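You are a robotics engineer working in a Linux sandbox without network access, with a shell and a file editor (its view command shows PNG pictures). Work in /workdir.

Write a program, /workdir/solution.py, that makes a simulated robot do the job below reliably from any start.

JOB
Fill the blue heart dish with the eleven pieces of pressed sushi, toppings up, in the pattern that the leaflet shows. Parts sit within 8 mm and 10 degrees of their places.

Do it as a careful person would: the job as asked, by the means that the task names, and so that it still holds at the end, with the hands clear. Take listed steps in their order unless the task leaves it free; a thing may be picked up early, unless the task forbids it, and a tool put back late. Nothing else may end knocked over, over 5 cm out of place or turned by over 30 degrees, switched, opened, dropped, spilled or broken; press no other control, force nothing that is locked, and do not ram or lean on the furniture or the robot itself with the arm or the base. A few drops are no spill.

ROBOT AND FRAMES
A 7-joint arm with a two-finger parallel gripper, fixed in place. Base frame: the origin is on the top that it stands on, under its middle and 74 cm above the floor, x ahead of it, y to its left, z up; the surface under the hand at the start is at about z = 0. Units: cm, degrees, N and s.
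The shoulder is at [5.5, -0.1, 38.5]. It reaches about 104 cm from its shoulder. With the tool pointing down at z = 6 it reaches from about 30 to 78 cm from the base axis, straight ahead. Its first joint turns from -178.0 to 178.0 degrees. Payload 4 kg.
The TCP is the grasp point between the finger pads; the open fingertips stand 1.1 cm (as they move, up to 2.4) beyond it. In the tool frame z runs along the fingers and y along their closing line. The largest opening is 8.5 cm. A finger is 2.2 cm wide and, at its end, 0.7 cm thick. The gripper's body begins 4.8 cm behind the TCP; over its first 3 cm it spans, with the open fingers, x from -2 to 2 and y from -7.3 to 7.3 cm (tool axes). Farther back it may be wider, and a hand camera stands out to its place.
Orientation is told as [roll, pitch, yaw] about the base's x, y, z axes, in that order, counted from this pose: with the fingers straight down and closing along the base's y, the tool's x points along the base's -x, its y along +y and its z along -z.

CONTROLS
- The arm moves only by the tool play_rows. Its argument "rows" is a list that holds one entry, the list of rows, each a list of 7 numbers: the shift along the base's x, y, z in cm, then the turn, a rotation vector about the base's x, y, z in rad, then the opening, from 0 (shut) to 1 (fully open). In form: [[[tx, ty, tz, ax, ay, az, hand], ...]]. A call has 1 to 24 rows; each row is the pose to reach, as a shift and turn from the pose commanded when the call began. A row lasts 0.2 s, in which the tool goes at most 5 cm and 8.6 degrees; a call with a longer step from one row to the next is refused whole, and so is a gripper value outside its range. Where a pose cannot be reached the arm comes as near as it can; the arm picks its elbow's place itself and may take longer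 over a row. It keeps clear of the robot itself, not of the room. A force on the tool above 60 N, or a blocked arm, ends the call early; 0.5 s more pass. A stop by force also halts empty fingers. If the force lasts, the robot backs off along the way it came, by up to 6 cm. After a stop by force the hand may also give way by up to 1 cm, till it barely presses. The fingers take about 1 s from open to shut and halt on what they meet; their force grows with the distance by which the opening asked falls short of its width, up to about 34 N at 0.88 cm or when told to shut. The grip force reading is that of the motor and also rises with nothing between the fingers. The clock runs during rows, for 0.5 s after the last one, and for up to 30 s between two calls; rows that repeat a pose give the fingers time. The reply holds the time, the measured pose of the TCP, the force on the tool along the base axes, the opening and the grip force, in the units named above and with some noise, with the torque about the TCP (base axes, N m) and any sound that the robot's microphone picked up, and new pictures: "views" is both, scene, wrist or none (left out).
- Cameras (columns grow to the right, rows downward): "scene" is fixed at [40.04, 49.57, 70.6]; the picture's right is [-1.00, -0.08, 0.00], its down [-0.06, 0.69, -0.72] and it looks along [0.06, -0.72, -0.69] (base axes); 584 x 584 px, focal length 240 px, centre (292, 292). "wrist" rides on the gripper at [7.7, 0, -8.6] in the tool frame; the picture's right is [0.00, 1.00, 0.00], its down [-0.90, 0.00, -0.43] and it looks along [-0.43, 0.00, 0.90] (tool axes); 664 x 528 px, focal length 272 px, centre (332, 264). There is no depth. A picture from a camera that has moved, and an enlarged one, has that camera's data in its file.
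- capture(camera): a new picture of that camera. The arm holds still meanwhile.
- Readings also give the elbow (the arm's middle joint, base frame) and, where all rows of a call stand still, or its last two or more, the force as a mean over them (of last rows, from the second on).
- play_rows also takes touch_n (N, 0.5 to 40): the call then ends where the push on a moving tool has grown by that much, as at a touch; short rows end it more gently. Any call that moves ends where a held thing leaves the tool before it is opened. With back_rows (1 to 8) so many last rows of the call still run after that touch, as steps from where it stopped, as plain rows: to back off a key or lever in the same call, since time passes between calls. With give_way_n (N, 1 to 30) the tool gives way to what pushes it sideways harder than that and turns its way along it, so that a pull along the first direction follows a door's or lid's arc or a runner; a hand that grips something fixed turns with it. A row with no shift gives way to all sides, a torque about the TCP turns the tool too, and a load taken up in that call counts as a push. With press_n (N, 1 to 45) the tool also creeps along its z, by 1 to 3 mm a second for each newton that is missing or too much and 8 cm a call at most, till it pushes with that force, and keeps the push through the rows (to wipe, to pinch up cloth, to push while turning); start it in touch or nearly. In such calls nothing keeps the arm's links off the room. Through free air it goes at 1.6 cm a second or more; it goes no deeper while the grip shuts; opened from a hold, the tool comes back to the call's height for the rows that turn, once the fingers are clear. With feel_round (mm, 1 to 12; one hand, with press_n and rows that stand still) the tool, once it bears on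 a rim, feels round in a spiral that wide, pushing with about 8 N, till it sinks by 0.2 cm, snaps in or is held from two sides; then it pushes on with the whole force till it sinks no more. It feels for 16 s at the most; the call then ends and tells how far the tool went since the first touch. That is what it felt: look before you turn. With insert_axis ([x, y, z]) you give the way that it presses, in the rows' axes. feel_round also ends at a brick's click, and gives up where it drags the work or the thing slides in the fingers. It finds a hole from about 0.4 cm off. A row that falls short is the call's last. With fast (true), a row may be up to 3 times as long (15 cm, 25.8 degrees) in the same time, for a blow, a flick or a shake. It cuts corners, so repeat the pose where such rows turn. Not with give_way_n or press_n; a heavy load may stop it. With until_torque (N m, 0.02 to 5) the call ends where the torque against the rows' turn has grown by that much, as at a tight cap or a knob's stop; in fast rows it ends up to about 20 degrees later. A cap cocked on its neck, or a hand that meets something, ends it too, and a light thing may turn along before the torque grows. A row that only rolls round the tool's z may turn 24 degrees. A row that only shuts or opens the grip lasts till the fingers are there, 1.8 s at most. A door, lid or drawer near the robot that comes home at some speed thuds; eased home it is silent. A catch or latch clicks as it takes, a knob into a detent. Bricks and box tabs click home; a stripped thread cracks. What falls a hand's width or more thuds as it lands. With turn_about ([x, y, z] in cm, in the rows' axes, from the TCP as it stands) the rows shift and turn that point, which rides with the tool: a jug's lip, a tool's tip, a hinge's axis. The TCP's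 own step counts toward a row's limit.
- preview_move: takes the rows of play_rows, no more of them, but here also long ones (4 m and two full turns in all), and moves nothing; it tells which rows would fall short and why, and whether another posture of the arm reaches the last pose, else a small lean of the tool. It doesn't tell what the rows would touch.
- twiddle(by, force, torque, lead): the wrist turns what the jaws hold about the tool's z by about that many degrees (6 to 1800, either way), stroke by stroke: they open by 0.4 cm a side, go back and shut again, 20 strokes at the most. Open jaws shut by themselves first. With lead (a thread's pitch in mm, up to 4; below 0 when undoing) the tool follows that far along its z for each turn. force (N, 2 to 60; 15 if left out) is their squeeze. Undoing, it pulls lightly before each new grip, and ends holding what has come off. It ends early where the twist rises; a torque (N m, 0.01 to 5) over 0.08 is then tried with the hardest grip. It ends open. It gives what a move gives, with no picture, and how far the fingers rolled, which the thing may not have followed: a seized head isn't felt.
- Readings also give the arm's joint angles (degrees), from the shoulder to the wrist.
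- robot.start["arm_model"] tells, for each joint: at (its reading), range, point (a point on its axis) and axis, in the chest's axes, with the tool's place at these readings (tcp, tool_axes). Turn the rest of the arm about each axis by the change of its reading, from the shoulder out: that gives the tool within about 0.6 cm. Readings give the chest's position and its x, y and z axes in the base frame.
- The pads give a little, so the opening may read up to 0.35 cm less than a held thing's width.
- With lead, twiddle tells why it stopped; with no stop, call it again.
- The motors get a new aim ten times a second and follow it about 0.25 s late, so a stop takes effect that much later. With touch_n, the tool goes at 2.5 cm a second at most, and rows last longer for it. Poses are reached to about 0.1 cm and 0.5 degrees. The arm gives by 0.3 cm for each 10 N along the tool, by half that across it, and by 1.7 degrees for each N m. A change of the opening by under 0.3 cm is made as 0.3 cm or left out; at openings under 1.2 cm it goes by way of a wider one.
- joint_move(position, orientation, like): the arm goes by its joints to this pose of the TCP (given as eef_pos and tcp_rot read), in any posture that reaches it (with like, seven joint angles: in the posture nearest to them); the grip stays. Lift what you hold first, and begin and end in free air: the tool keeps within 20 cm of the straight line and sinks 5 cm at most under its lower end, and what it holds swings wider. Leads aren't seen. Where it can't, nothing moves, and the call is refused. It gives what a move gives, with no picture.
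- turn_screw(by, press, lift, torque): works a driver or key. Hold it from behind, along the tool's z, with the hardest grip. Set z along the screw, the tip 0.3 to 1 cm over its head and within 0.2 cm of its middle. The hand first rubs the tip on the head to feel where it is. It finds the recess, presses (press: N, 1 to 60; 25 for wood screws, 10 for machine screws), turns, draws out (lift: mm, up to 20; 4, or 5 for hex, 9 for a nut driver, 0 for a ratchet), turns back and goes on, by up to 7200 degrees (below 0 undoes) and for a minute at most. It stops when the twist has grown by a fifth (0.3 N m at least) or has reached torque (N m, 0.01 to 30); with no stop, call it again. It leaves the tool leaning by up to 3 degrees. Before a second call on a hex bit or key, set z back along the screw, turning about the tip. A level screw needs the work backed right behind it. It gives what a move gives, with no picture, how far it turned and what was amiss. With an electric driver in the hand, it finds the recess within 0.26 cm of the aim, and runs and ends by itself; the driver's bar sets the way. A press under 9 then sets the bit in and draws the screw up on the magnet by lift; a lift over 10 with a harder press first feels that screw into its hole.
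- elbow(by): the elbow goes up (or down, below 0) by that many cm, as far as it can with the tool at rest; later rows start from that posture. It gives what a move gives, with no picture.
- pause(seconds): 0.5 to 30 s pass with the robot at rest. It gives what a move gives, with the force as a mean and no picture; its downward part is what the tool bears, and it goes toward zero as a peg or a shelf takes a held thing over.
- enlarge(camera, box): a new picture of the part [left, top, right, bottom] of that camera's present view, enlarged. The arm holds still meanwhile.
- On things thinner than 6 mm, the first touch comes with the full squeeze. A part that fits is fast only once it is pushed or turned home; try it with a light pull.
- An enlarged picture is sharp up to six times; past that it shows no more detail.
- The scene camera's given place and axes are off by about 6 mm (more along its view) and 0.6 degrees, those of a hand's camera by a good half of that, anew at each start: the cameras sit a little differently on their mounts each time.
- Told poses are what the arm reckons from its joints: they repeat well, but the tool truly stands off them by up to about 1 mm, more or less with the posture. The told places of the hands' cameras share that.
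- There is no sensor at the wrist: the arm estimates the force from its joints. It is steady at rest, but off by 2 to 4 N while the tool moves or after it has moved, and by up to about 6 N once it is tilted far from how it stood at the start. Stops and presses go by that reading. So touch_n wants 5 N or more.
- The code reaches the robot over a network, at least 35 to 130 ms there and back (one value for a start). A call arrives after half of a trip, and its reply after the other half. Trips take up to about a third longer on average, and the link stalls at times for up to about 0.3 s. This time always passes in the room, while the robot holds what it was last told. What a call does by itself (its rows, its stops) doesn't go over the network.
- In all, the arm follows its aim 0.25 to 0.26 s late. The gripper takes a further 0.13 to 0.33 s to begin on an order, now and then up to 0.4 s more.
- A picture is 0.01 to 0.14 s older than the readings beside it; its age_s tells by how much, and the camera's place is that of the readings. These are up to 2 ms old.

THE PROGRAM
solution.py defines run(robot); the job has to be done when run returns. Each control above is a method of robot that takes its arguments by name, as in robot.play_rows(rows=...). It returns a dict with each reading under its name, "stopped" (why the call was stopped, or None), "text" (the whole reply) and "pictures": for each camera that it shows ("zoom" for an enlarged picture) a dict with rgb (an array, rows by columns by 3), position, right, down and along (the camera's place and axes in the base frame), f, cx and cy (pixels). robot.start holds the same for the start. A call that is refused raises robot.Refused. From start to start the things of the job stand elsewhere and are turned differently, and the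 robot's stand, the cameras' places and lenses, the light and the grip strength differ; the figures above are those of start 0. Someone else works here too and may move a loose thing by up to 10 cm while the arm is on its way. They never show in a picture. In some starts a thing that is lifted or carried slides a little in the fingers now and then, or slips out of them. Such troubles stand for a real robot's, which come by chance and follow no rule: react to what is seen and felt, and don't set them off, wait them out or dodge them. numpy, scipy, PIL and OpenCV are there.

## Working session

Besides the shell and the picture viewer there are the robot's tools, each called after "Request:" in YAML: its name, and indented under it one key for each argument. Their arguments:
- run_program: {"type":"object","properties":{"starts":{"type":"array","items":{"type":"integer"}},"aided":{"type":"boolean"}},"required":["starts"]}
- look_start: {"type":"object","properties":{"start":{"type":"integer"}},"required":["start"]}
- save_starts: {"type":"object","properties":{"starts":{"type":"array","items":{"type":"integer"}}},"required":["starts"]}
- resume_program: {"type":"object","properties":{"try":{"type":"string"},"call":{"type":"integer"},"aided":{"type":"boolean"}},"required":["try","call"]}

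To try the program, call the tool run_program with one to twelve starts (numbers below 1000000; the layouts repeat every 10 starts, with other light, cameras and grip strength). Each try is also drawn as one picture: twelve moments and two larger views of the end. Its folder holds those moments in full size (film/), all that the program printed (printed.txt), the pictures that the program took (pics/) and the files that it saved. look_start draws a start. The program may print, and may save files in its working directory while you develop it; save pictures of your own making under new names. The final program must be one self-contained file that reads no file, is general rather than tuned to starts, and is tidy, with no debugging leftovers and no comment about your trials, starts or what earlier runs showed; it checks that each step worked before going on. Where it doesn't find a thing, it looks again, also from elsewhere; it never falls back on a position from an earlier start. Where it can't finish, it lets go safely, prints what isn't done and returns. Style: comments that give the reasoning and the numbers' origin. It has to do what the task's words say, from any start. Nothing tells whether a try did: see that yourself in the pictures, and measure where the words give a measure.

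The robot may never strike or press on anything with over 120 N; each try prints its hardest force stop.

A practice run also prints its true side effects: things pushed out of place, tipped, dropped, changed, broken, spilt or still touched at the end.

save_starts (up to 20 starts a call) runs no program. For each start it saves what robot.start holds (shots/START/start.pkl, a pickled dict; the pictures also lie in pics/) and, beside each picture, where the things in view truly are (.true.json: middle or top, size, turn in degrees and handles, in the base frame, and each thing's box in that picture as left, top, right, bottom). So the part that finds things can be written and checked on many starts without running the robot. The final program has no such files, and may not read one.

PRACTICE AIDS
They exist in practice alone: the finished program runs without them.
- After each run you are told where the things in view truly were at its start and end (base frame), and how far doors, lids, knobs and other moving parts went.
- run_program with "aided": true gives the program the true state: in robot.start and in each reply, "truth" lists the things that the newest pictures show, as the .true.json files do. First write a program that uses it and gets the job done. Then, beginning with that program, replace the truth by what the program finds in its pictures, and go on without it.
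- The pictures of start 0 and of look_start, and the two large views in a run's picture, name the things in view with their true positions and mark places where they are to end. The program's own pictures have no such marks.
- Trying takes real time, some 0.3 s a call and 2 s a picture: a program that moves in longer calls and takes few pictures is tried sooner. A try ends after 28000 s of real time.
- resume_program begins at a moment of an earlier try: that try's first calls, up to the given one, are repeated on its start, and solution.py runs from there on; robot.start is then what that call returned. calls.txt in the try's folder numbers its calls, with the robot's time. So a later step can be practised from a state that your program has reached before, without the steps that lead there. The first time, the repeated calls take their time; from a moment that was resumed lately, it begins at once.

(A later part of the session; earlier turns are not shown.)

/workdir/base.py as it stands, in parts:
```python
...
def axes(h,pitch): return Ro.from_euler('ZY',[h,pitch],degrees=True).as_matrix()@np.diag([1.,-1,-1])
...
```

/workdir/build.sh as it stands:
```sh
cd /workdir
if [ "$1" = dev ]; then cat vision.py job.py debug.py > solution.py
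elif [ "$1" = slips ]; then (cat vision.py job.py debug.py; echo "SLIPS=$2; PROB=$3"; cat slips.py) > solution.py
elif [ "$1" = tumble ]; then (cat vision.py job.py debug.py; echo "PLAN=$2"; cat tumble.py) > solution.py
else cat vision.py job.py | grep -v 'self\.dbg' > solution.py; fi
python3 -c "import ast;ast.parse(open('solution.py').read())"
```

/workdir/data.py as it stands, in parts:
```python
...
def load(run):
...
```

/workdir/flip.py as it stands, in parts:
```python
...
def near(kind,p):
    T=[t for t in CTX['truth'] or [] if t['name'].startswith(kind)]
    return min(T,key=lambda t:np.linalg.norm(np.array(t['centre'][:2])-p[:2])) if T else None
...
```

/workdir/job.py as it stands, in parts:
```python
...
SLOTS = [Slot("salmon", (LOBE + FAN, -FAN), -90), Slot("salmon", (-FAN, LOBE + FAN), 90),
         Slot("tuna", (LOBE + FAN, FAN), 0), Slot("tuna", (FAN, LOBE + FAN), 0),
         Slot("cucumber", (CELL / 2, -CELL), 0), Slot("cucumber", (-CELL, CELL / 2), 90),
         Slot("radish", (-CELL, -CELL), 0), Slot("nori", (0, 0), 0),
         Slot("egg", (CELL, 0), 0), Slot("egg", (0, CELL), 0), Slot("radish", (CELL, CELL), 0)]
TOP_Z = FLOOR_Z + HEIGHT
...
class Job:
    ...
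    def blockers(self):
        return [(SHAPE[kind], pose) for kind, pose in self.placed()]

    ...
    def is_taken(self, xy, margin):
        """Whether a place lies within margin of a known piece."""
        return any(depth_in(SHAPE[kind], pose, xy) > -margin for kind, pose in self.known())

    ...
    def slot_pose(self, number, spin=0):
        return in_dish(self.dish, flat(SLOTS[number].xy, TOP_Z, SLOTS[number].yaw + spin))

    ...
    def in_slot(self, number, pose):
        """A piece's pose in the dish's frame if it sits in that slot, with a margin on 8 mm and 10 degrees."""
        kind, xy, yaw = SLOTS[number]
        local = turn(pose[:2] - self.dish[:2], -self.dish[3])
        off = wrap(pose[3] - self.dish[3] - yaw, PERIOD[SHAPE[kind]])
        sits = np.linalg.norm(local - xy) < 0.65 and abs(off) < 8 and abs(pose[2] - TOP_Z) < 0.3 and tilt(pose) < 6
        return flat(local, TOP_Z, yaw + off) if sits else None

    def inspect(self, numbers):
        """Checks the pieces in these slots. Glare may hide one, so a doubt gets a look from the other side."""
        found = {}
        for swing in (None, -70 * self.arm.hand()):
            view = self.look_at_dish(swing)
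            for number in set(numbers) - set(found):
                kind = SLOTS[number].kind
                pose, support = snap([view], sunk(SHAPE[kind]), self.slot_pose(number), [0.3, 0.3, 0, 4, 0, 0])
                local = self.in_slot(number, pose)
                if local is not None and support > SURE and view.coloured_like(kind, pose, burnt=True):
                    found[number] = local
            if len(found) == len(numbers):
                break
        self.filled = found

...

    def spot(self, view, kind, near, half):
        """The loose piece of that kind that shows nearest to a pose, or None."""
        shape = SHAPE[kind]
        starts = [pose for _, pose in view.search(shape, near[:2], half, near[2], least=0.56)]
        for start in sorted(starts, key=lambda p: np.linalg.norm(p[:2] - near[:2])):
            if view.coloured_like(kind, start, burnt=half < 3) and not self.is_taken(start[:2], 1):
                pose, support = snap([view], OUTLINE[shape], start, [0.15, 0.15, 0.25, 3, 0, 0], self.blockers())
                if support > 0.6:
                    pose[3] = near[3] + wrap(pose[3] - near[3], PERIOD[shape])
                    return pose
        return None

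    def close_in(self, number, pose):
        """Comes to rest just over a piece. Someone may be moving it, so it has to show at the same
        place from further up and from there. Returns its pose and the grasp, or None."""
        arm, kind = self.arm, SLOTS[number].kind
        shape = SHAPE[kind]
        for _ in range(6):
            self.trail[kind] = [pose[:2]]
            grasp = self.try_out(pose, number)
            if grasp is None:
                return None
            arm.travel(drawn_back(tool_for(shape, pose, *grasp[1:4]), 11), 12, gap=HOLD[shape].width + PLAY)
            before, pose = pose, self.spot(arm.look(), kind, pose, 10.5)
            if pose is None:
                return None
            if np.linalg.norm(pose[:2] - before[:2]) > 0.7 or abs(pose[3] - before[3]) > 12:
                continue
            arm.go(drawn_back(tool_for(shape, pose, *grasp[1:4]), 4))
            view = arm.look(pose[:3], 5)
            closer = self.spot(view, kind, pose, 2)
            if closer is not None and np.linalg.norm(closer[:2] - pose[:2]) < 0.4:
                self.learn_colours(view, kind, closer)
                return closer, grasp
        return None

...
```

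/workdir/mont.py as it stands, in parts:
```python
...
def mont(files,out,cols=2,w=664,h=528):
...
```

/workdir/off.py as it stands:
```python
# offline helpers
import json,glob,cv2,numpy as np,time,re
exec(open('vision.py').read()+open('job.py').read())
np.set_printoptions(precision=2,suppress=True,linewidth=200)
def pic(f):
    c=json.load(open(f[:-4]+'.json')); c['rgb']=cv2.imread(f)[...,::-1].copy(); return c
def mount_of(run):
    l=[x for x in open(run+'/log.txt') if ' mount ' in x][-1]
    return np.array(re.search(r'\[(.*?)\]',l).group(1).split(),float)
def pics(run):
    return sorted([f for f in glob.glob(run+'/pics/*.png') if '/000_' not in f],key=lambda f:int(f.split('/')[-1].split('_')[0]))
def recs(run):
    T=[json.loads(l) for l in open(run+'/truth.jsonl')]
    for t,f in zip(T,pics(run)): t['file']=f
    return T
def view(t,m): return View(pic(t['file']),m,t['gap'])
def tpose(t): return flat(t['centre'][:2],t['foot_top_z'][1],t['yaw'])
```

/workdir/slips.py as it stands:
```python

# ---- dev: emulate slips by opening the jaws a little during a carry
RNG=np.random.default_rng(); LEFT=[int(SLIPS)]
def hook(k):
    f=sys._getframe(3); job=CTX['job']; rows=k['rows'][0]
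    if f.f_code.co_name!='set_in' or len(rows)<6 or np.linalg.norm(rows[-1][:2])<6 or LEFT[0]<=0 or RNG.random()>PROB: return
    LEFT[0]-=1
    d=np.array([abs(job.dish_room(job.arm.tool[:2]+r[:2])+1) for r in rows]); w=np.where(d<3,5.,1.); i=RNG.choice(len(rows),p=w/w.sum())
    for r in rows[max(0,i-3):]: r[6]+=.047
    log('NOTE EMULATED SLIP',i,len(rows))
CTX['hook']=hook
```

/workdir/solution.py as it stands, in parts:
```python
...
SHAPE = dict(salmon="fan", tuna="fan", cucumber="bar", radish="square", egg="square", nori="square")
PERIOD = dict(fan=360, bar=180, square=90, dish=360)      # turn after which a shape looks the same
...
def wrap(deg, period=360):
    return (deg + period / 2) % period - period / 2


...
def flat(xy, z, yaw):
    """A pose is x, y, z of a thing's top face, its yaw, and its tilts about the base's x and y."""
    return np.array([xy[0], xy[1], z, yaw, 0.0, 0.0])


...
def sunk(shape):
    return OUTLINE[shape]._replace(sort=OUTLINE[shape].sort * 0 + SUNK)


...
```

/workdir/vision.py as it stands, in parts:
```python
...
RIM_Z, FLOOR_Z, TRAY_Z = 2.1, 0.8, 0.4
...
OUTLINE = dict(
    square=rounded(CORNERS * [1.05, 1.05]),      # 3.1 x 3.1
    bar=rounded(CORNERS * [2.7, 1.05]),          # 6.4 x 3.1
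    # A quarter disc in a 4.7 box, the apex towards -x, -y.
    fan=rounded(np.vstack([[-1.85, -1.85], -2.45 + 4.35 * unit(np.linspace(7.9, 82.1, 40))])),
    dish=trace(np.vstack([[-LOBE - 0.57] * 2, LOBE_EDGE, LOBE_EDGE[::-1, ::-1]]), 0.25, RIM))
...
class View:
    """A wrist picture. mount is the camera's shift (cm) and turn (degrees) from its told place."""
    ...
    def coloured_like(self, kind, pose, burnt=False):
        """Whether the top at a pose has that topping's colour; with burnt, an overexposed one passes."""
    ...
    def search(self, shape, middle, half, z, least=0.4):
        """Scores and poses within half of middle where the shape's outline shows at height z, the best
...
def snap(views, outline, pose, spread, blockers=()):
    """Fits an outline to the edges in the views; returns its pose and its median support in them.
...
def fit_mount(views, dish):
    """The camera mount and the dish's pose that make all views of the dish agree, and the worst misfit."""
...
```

View /workdir/runs/047_start200/film.png

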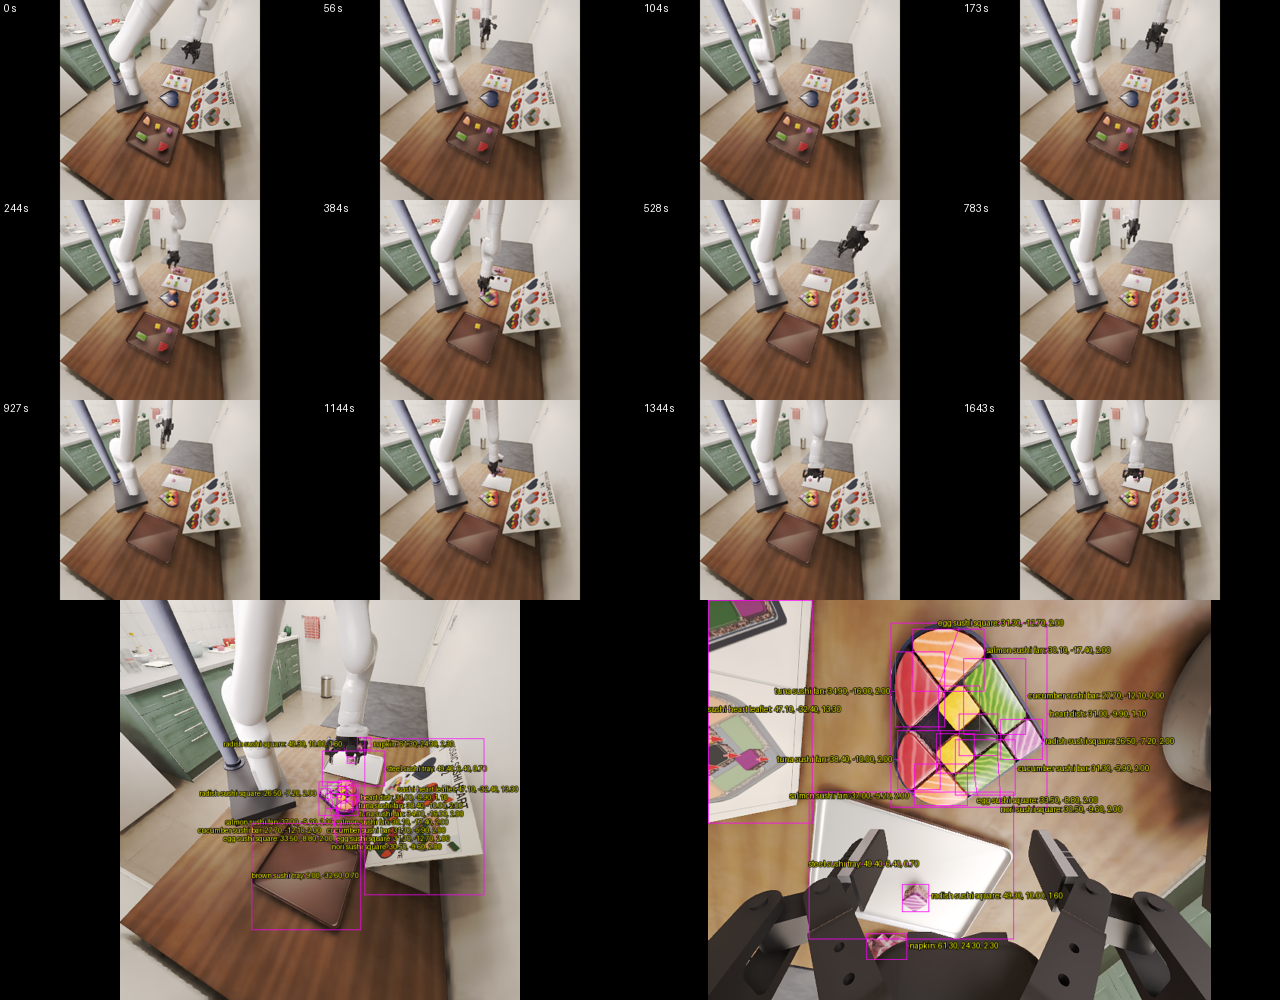

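```bash
cd /workdir; ls runs/047_start200; ls runs/047_start200/pics | grep png | wc -l; cat mont.py; python3 - <<'E'
import json,glob,numpy as np
fs=sorted(glob.glob('/workdir/runs/047_start200/pics/*.json'),key=lambda f:int(f.split('/')[-1].split('_')[0]))
out=[]
for f in fs[60:175]:
    c=json.load(open(f)); out.append('%s %s'%(f.split('/')[-1][:-5],np.round(c['position']).astype(int).tolist()))
print('; '.join(out))
E
```

```text
calls.txt
film
film.png
pics
printed.txt
solution.py
339
import sys,cv2,numpy as np
def mont(files,out,cols=2,w=664,h=528):
    ims=[]
    for f in files:
        im=cv2.imread(f) if isinstance(f,str) else f
        s=min(w/im.shape[1],h/im.shape[0])
        im=cv2.resize(im,None,fx=s,fy=s,interpolation=cv2.INTER_AREA if s<1 else cv2.INTER_CUBIC)
        c=np.zeros((h,w,3),np.uint8);c[:im.shape[0],:im.shape[1]]=im[:h,:w]
        if isinstance(f,str): cv2.putText(c,f.split('/')[-1][:-4],(3,14),0,.5,(0,255,255),1)
        ims.append(c)
    while len(ims)%cols: ims.append(np.zeros((h,w,3),np.uint8))
    cv2.imwrite(out,np.vstack([np.hstack(ims[i:i+cols]) for i in range(0,len(ims),cols)]))
if __name__=='__main__':
    cols=int(sys.argv[1]);w=int(sys.argv[2]);mont(sys.argv[3:],'m.png',cols,w,int(w*528/664))
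161_zoom [44, -10, 16]; 162_wrist [44, -10, 16]; 165_zoom [44, -10, 13]; 166_wrist [44, -10, 13]; 169_zoom [44, -10, 16]; 171_zoom [35, -13, 25]; 175_wrist [46, 23, 23]; 177_zoom [46, 23, 16]; 185_zoom [38, -9, 17]; 186_wrist [38, -9, 17]; 190_zoom [38, -9, 14]; 191_wrist [38, -9, 14]; 194_zoom [38, -9, 16]; 196_zoom [33, -8, 25]; 199_wrist [18, -41, 23]; 201_zoom [18, -42, 16]; 211_zoom [41, -3, 16]; 212_wrist [41, -3, 16]; 215_zoom [41, -3, 14]; 216_wrist [41, -3, 14]; 219_zoom [41, -3, 16]; 222_zoom [34, -8, 25]; 225_wrist [6, -38, 23]; 227_zoom [6, -38, 16]; 236_zoom [30, -20, 16]; 237_wrist [30, -20, 16]; 240_zoom [30, -20, 13]; 241_wrist [30, -20, 13]; 244_zoom [30, -20, 16]; 249_zoom [33, -13, 25]; 251_zoom [34, -8, 25]; 254_wrist [51, 9, 23]; 256_zoom [51, 9, 16]; 259_wrist [51, 9, 23]; 262_wrist [54, 3, 23]; 264_zoom [54, 3, 16]; 273_zoom [39, -4, 17]; 274_wrist [39, -4, 17]; 277_zoom [39, -4, 13]; 278_wrist [39, -4, 13]; 281_zoom [39, -4, 17]; 283_zoom [36, -10, 25]; 286_zoom [32, -14, 25]; 289_wrist [24, -44, 22]; 291_zoom [24, -43, 15]; 299_zoom [35, -5, 16]; 301_wrist [35, -5, 16]; 304_zoom [35, -5, 13]; 305_wrist [35, -5, 13]; 308_zoom [35, -5, 16]; 310_zoom [35, -10, 25]; 312_zoom [32, -14, 25]; 315_wrist [58, 16, 24]; 318_zoom [58, 16, 16]; 326_zoom [38, -7, 17]; 327_wrist [38, -7, 17]; 330_zoom [38, -8, 14]; 331_wrist [38, -8, 14]; 334_zoom [38, -8, 17]; 336_zoom [35, -10, 25]; 339_zoom [32, -14, 25]; 342_wrist [46, 13, 24]; 344_zoom [46, 13, 17]; 352_zoom [39, -11, 17]; 353_wrist [39, -11, 17]; 357_zoom [39, -11, 14]; 358_wrist [39, -11, 14]; 361_zoom [39, -11, 17]; 363_zoom [35, -9, 25]; 365_zoom [32, -14, 25]; 368_wrist [18, -34, 24]; 370_zoom [19, -34, 17]; 379_zoom [41, -7, 17]; 380_wrist [41, -7, 17]; 383_zoom [41, -7, 14]; 384_wrist [41, -7, 14];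 387_zoom [41, -7, 17]; 389_zoom [35, -10, 25]; 391_zoom [32, -14, 25]; 394_wrist [65, 0, 23]; 396_zoom [63, 1, 41]; 398_zoom [53, -18, 41]; 400_zoom [45, -2, 41]; 403_zoom [61, 5, 41]; 405_zoom [55, 10, 41]; 407_zoom [48, 27, 41]; 410_zoom [33, -8, 25]; 413_wrist [65, 0, 24]; 415_zoom [63, 1, 41]; 418_zoom [53, -18, 41]; 420_zoom [45, -2, 41]; 422_zoom [61, 5, 41]; 424_zoom [55, 10, 41]; 426_zoom [48, 27, 41]; 429_zoom [33, -8, 25]; 432_wrist [65, 0, 24]; 435_zoom [63, 1, 41]; 438_zoom [53, -19, 41]; 440_zoom [45, -2, 41]; 442_zoom [61, 5, 41]; 444_zoom [55, 10, 41]; 446_zoom [48, 27, 41]; 464_zoom [36, -12, 25]; 466_zoom [58, 4, 41]; 468_zoom [52, -21, 41]; 471_zoom [39, -3, 41]; 473_zoom [59, 4, 41]; 475_zoom [55, 9, 41]; 477_zoom [48, 28, 41]; 480_zoom [33, -8, 25]; 483_wrist [60, 4, 24]; 485_zoom [58, 4, 41]; 487_zoom [52, -21, 41]; 489_zoom [39, -3, 41]; 492_zoom [58, 4, 41]
```

```bash
cd /workdir && P=runs/047_start200/pics && python3 mont.py 3 480 $P/394_wrist.png $P/396_zoom.png $P/403_zoom.png $P/483_wrist.png $P/315_wrist.png $P/318_zoom.png; ls $P | grep png | sort -n | head -45 | tr '\n' ' '
```

```text
000_scene.png 000_wrist.png 002_wrist.png 005_wrist.png 007_wrist.png 010_zoom.png 012_zoom.png 014_zoom.png 017_zoom.png 020_zoom.png 023_wrist.png 025_wrist.png 028_wrist.png 030_wrist.png 033_wrist.png 036_wrist.png 038_wrist.png 041_wrist.png 043_wrist.png 046_wrist.png 048_wrist.png 051_wrist.png 053_wrist.png 056_wrist.png 058_wrist.png 061_wrist.png 063_wrist.png 066_wrist.png 069_zoom.png 071_zoom.png 073_zoom.png 076_zoom.png 078_zoom.png 081_zoom.png 083_zoom.png 086_zoom.png 088_zoom.png 090_zoom.png 093_zoom.png 095_zoom.png 097_zoom.png 100_zoom.png 103_zoom.png 105_zoom.png 107_zoom.png 
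```

View /workdir/m.png

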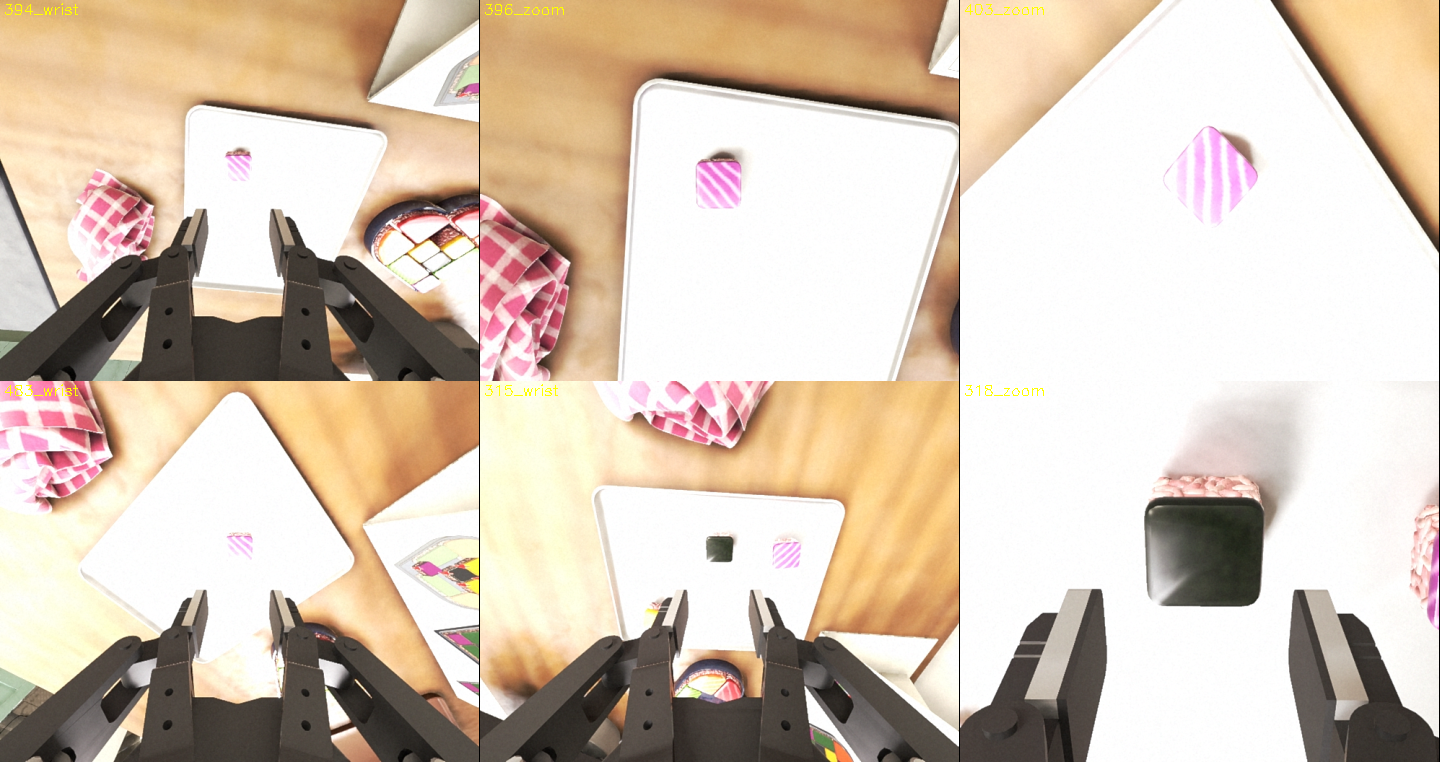

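```bash
cd /workdir && cat > t32.py <<'E'
exec(open('off.py').read())
R='runs/047_start200'; F={int(f.split('/')[-1].split('_')[0]):f for f in pics(R)}
m=np.zeros(6); V=[View(pic(F[n]),m,8.5) for n in (10,12,14,17,20)]
d=V[2].search('dish',np.array([31,-9.]),8,RIM_Z)[0][1]
mount,dish,mis=fit_mount(V,d); print(mount,dish,mis); np.save('m200.npy',mount)
wide=[n for n in F if n>390 and 'wrist' in F[n]]
for n in wide:
    v=View(pic(F[n]),mount,4.1); c=v.eye+v.axes[2]*(2.7-v.eye[2])/v.axes[2][2]
    r=v.search('square',c[:2],10.5,2.7,least=0.3)
    r=[x for x in r if v.coloured_like('radish',x[1])][:1]
    for sc,p in r:
        q,s=snap([v],OUTLINE['square'],p,[.15,.15,.25,3,0,0]); print(n,'%.2f'%sc,p[:4],q[:4],'%.2f'%s)
    if not r: print(n,'none')
E
python3 t32.py; python3 - <<'E'
import json,glob,numpy as np
fs=sorted(glob.glob('/workdir/runs/047_start200/pics/*.json'),key=lambda f:int(f.split('/')[-1].split('_')[0]))
print(' '.join('%s%s'%(f.split('/')[-1].split('_')[0]+f.split('_')[-1][0],'@%d'%json.load(open(f))['position'][2]) for f in fs[175:] if json.load(open(f))['position'][2]<35))
E
```

```text
[ 0.01  0.26 -0.2   0.07 -0.06  0.08] [ 30.45  -9.53   2.1  285.     0.     0.  ] 0.017237804863607462
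394 0.34 [58.83  4.41  2.7  48.  ] [58.83  4.55  2.74 47.76] 0.40
413 0.36 [58.8   4.48  2.7  48.  ] [58.82  4.56  2.7  47.65] 0.37
432 0.35 [58.86  4.49  2.7  48.  ] [58.83  4.59  2.74 47.88] 0.38
483 0.33 [52.79  3.63  2.7   6.  ] [52.74  3.7   2.74  5.88] 0.34
502 0.47 [52.8   3.56  2.7   6.  ] [52.76  3.69  2.7   6.01] 0.55
553 0.46 [50.13  6.98  2.7   6.  ] [50.06  6.99  2.75  7.8 ] 0.53
572 0.47 [50.09  7.    2.7   6.  ] [50.05  7.01  2.73  7.72] 0.52
622 0.36 [47.26  9.58  2.7  12.  ] [47.27  9.62  2.69 13.13] 0.42
641 0.40 [47.33  9.52  2.7  12.  ] [47.26  9.62  2.71 12.74] 0.48
683 0.42 [47.06  6.9   2.7   0.  ] [47.08  7.02  2.67 -0.03] 0.52
701 0.38 [47.12  6.91  2.7   0.  ] [47.11  7.03  2.71  0.56] 0.45
751 0.40 [46.8   9.32  2.7  12.  ] [46.64  9.36  2.75 11.73] 0.56
770 none
822 0.32 [44.24 11.92  2.7  18.  ] [44.15 11.95  2.73 18.5 ] 0.37
840 0.36 [44.26 11.94  2.7  18.  ] [44.18 11.94  2.76 17.97] 0.47
889 0.35 [47.07  9.43  2.7  18.  ] [46.99  9.54  2.7  16.13] 0.49
909 0.51 [46.91  9.43  2.7  12.  ] [46.93  9.48  2.69 12.5 ] 0.61
949 0.35 [49.62 10.14  2.7  18.  ] [49.61 10.21  2.63 17.4 ] 0.39
499z@24 502w@23 534z@24 550z@24 553w@23 568z@24 572w@23 603z@24 619z@24 622w@23 638z@24 641w@23 664z@24 680z@24 683w@23 698z@24 701w@23 732z@24 748z@24 751w@23 767z@24 770w@23 802z@24 818z@24 822w@23 837z@24 840w@23 871z@24 886z@24 889w@23 906z@24 909w@23 930z@24 946z@24 949w@23 965z@24
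```

Request:
save_starts:
  starts: [200,300,301,302,303,304,305,306,307,308,309,310,311,312,313,314,315,316,317,318]

```text
shots/200: start.pkl, pics/000_scene.true.json, pics/000_wrist.true.json
shots/300: start.pkl, pics/000_scene.true.json, pics/000_wrist.true.json
shots/301: start.pkl, pics/000_scene.true.json, pics/000_wrist.true.json
shots/302: start.pkl, pics/000_scene.true.json, pics/000_wrist.true.json
shots/303: start.pkl, pics/000_scene.true.json, pics/000_wrist.true.json
shots/304: start.pkl, pics/000_scene.true.json, pics/000_wrist.true.json
shots/305: start.pkl, pics/000_scene.true.json, pics/000_wrist.true.json
shots/306: start.pkl, pics/000_scene.true.json, pics/000_wrist.true.json
shots/307: start.pkl, pics/000_scene.true.json, pics/000_wrist.true.json
shots/308: start.pkl, pics/000_scene.true.json, pics/000_wrist.true.json
shots/309: start.pkl, pics/000_scene.true.json, pics/000_wrist.true.json
shots/310: start.pkl, pics/000_scene.true.json, pics/000_wrist.true.json
shots/311: start.pkl, pics/000_scene.true.json, pics/000_wrist.true.json
shots/312: start.pkl, pics/000_scene.true.json, pics/000_wrist.true.json
shots/313: start.pkl, pics/000_scene.true.json, pics/000_wrist.true.json
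shots/314: start.pkl, pics/000_scene.true.json, pics/000_wrist.true.json
shots/315: start.pkl, pics/000_scene.true.json, pics/000_wrist.true.json
shots/316: start.pkl, pics/000_scene.true.json, pics/000_wrist.true.json
shots/317: start.pkl, pics/000_scene.true.json, pics/000_wrist.true.json
shots/318: start.pkl, pics/000_scene.true.json, pics/000_wrist.true.json
```

Request:
save_starts:
  starts: [319,320,321,322,323,324,325,326,327,328,329,330,331,332,333,334,335,336,337,338]

```text
shots/319: start.pkl, pics/000_scene.true.json, pics/000_wrist.true.json
shots/320: start.pkl, pics/000_scene.true.json, pics/000_wrist.true.json
shots/321: start.pkl, pics/000_scene.true.json, pics/000_wrist.true.json
shots/322: start.pkl, pics/000_scene.true.json, pics/000_wrist.true.json
shots/323: start.pkl, pics/000_scene.true.json, pics/000_wrist.true.json
shots/324: start.pkl, pics/000_scene.true.json, pics/000_wrist.true.json
shots/325: start.pkl, pics/000_scene.true.json, pics/000_wrist.true.json
shots/326: start.pkl, pics/000_scene.true.json, pics/000_wrist.true.json
shots/327: start.pkl, pics/000_scene.true.json, pics/000_wrist.true.json
shots/328: start.pkl, pics/000_scene.true.json, pics/000_wrist.true.json
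shots/329: start.pkl, pics/000_scene.true.json, pics/000_wrist.true.json
shots/330: start.pkl, pics/000_scene.true.json, pics/000_wrist.true.json
shots/331: start.pkl, pics/000_scene.true.json, pics/000_wrist.true.json
shots/332: start.pkl, pics/000_scene.true.json, pics/000_wrist.true.json
shots/333: start.pkl, pics/000_scene.true.json, pics/000_wrist.true.json
shots/334: start.pkl, pics/000_scene.true.json, pics/000_wrist.true.json
shots/335: start.pkl, pics/000_scene.true.json, pics/000_wrist.true.json
shots/336: start.pkl, pics/000_scene.true.json, pics/000_wrist.true.json
shots/337: start.pkl, pics/000_scene.true.json, pics/000_wrist.true.json
shots/338: start.pkl, pics/000_scene.true.json, pics/000_wrist.true.json
```

Request:
save_starts:
  starts: [339,340,341,342,343,344,345,346,347,348,349,350,351,352,353,354,355,356,357,358]

```text
shots/339: start.pkl, pics/000_scene.true.json, pics/000_wrist.true.json
shots/340: start.pkl, pics/000_scene.true.json, pics/000_wrist.true.json
shots/341: start.pkl, pics/000_scene.true.json, pics/000_wrist.true.json
shots/342: start.pkl, pics/000_scene.true.json, pics/000_wrist.true.json
shots/343: start.pkl, pics/000_scene.true.json, pics/000_wrist.true.json
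shots/344: start.pkl, pics/000_scene.true.json, pics/000_wrist.true.json
shots/345: start.pkl, pics/000_scene.true.json, pics/000_wrist.true.json
shots/346: start.pkl, pics/000_scene.true.json, pics/000_wrist.true.json
shots/347: start.pkl, pics/000_scene.true.json, pics/000_wrist.true.json
shots/348: start.pkl, pics/000_scene.true.json, pics/000_wrist.true.json
shots/349: start.pkl, pics/000_scene.true.json, pics/000_wrist.true.json
shots/350: start.pkl, pics/000_scene.true.json, pics/000_wrist.true.json
shots/351: start.pkl, pics/000_scene.true.json, pics/000_wrist.true.json
shots/352: start.pkl, pics/000_scene.true.json, pics/000_wrist.true.json
shots/353: start.pkl, pics/000_scene.true.json, pics/000_wrist.true.json
shots/354: start.pkl, pics/000_scene.true.json, pics/000_wrist.true.json
shots/355: start.pkl, pics/000_scene.true.json, pics/000_wrist.true.json
shots/356: start.pkl, pics/000_scene.true.json, pics/000_wrist.true.json
shots/357: start.pkl, pics/000_scene.true.json, pics/000_wrist.true.json
shots/358: start.pkl, pics/000_scene.true.json, pics/000_wrist.true.json
```

```bash
cd /workdir && cat > t33.py <<'E'
import glob,cv2,numpy as np
rows=[]
for d in sorted(glob.glob('shots/*'),key=lambda d:int(d.split('/')[1])):
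    im=cv2.imread(d+'/pics/000_wrist.png').astype(float); 
    g=im[490:525,300:365].reshape(-1,3)   # gripper body
    t=im[:260].reshape(-1,3)
    hp=im[490:525,300:365].mean(2); n=np.median(np.abs(hp-cv2.blur(hp,(3,3))))
    rows.append((int(d.split('/')[1]),t.mean(),(t.max(1)>252).mean(),g.mean(),np.log(t[:,2].mean()/t[:,0].mean()),n))
R=np.array(rows); np.set_printoptions(precision=2,suppress=True,linewidth=200)
print('bright',R[np.argsort(-R[:,1])][:9]); print('dark',R[np.argsort(R[:,1])][:5]); print('median',np.median(R,0)); print('noisy',R[np.argsort(-R[:,5])][:4]); print('warm',R[np.argsort(-R[:,4])][:4]);print('cold',R[np.argsort(R[:,4])][:4])
from mont import mont
sel=[int(x) for x in [*R[np.argsort(-R[:,1])][:8,0],*R[np.argsort(R[:,1])][:4,0]]]
ims=[cv2.putText(cv2.imread('shots/%d/pics/000_wrist.png'%s),str(s),(5,40),0,1.5,(0,0,255),3) for s in sel]
mont(ims,'m.png',4,330,262)
E
python3 t33.py
```

```text
bright [[200.   210.5    0.54  58.56   0.19   1.  ]
 [314.   196.14   0.26  88.19   0.21   0.37]
 [  8.   179.18   0.04  88.17   0.19   0.33]
 [310.   172.15   0.11  46.78   0.13   0.56]
 [337.   172.02   0.19  47.61   0.18   0.56]
 [355.   171.61   0.2   52.05   0.19   1.19]
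 [345.   169.92   0.11  52.14   0.28   0.56]
 [ 13.   163.52   0.01  79.65   0.29   0.63]
 [ 18.   158.85   0.03  57.92   0.28   0.41]]
dark [[340.    98.18   0.    27.3    0.21   1.07]
 [  2.    99.65   0.    34.92   0.47   0.33]
 [321.   111.14   0.    45.4    0.38   0.33]
 [308.   116.86   0.   114.7    0.2    1.04]
 [348.   119.54   0.    44.13   0.3    1.11]]
median [318.5  142.75   0.    49.24   0.25   0.61]
noisy [[ 15.   156.41   0.06  53.23   0.19   1.22]
 [  3.   119.88   0.    34.56   0.24   1.22]
 [355.   171.61   0.2   52.05   0.19   1.19]
 [323.   147.34   0.07  42.21   0.36   1.15]]
warm [[  2.    99.65   0.    34.92   0.47   0.33]
 [333.   127.98   0.02  38.32   0.44   0.52]
 [330.   121.16   0.    48.99   0.42   0.7 ]
 [ 11.   123.73   0.    37.33   0.41   0.89]]
cold [[329.   158.66   0.01  54.68   0.06   0.89]
 [311.   133.06   0.02  49.24   0.08   0.3 ]
 [310.   172.15   0.11  46.78   0.13   0.56]
 [305.   154.25   0.01  80.17   0.15   0.56]]
```

View /workdir/m.png

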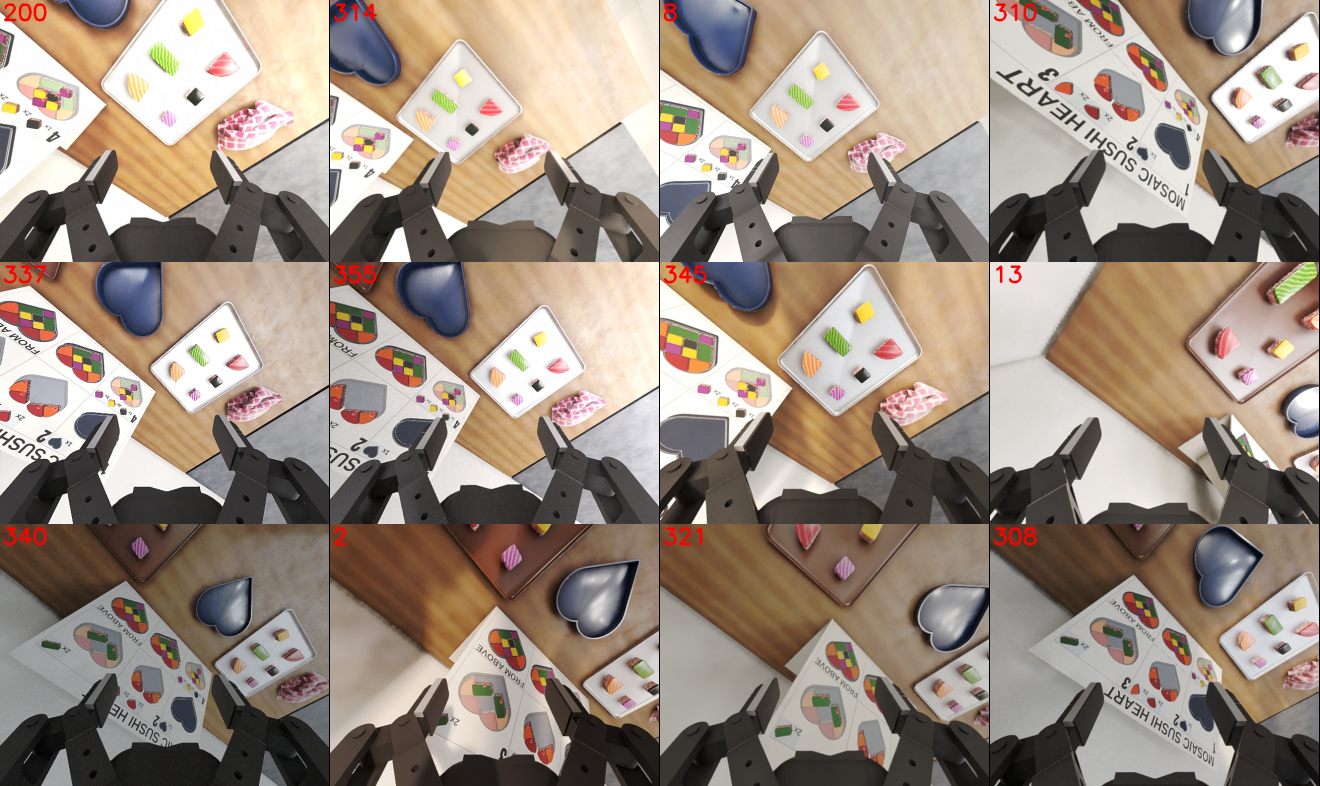

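```bash
cd /workdir && cp solution.py solution_047.py && cp job.py job_v7.py && python3 - <<'E'
s=open('job.py').read()
a=s[s.index('    def spot(self'):s.index('    def close_in(self')]
b='''    def spot(self, view, kind, near, half):
        """The loose piece of that kind that shows nearest to a pose, or None. In strong light a pale topping
        merges with the steel tray, so a third of an outline will do for one that is just where it should be."""
        shape = SHAPE[kind]
        starts = [(pose, 0.6) for _, pose in view.search(shape, near[:2], half, near[2], least=0.56)]
        starts += [(pose, 0.3) for _, pose in view.search(shape, near[:2], 2, near[2], least=0.25)[:1]
                   if np.linalg.norm(pose[:2] - near[:2]) < 0.5 and abs(wrap(pose[3] - near[3], PERIOD[shape])) < 10]
        for start, least in sorted(starts, key=lambda s: np.linalg.norm(s[0][:2] - near[:2])):
            if view.coloured_like(kind, start, burnt=half < 3) and not self.is_taken(start[:2], 1):
                pose, support = snap([view], OUTLINE[shape], start, [0.15, 0.15, 0.25, 3, 0, 0], self.blockers())
                if support > least:
                    pose[3] = near[3] + wrap(pose[3] - near[3], PERIOD[shape])
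                    return pose
        return None

'''
open('job.py','w').write(s.replace(a,b))
E
cat > t34.py <<'E'
exec(open('off.py').read())
R='runs/047_start200'; F={int(f.split('/')[-1].split('_')[0]):f for f in pics(R)}
mount=np.load('m200.npy'); Arm=lambda r:None; j=Job(None)
for n,p in ((394,(58.8,4.4,53)),(413,(58.8,4.4,53)),(483,(52.75,3.6,6)),(622,(47.2,9.5,12)),(822,(44.2,11.9,18)),(949,(49.4,10,15))):
    v=View(pic(F[n]),mount,4.1); print(n,j.spot(v,'radish',flat(p[:2],2.7,p[2]),10.5))
# inspect margins
dish=flat((30.45,-9.53),2.1,285.)
for n,k in ((171,3),(196,4),(222,5),(249,6),(251,6),(283,7),(286,7),(310,8),(312,8),(336,9),(339,9),(363,10),(365,10),(389,10),(391,10)):
    v=View(pic(F[n]),mount,3.8); j.dish=dish; j.filled={i:flat(SLOTS[i].xy,TOP_Z,SLOTS[i].yaw) for i in range(k-1)}
    d,s=snap([v],OUTLINE['dish'],dish,[.25,.25,0,1.5,0,0],j.blockers()); j.dish=d
    o=[]
    for i in range(k):
        p,q=snap([v],sunk(SHAPE[SLOTS[i].kind]),j.slot_pose(i),[.3,.3,0,4,0,0]); o.append('%d%s%s'%(100*q,'' if v.coloured_like(SLOTS[i].kind,p,True) else 'c','' if j.in_slot(i,p) is not None else 'x'))
    print(n,'%.2f'%s,' '.join(o))
E
python3 t34.py; P=runs/047_start200/pics; python3 mont.py 3 440 $P/389_zoom.png $P/391_zoom.png $P/379_zoom.png
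```

```text
394 [58.91  4.53  2.79 46.93  0.    0.  ]
413 [58.85  4.53  2.72 47.48  0.    0.  ]
483 [52.73  3.69  2.71  5.86  0.    0.  ]
622 [47.28  9.61  2.72 13.17  0.    0.  ]
822 [43.9  11.88  2.82 17.82  0.    0.  ]
949 [49.64 10.22  2.68 17.51  0.    0.  ]
171 0.93 83 72 59c
196 0.92 89 83 96 46c
222 0.93 89 84 94 90 47c
249 0.94 94 68 93 92 86 46c
251 0.93 92 88 96 90 68 47c
283 0.85 87 85 93 91 59 84 48c
286 0.91 90 66 93 94 78 58 48c
310 0.91 90 88 94 91 62 87 78 50c
312 0.93 91 72 92 92 86 81 77 50c
336 0.82 89 88 93 91 62 90 73 91 54c
339 0.93 92 74 92 93 90 86 82 90 51c
363 0.88 92 90 95 91 63 89 76 83 87 51c
365 0.92 93 70 93 92 91 76 74 91 86 60c
389 0.90 91 89 94 92 63 90 79 88 91 82
391 0.93 94 71 93 93 91 74 74 90 84 90
```

View /workdir/m.png

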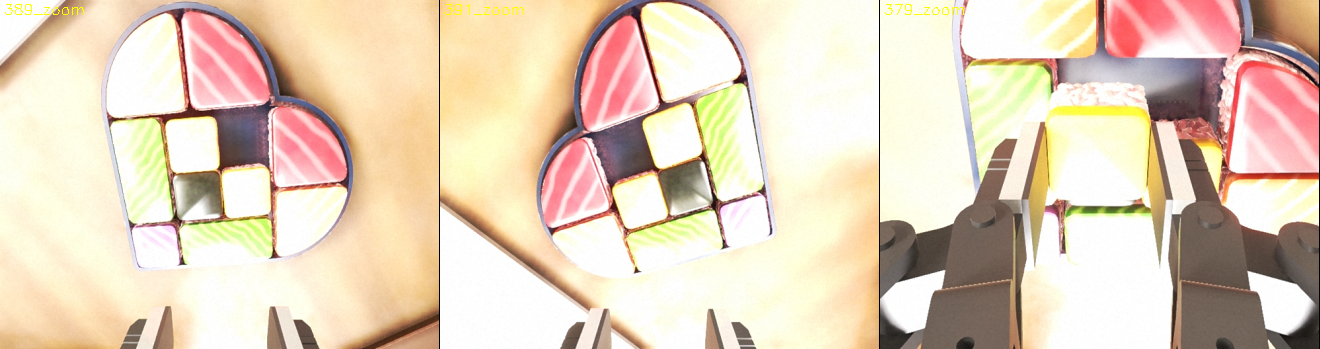

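```bash
cd /workdir && python3 - <<'E'
s=open('job.py').read()
a='''        """Checks the pieces in these slots. Glare may hide one, so a doubt gets a look from the other side."""
        found = {}
        for swing in (None, -70 * self.arm.hand()):
'''
b='''        """Checks the pieces in these slots. Glare may hide one, so a doubt gets looks from other sides."""
        found, hand = {}, self.arm.hand()
        for swing in (None, -70 * hand, 0, 70 * hand):
'''
assert a in s
open('job.py','w').write(s.replace(a,b))
E
bash build.sh dev
```

```text
(no output)
```

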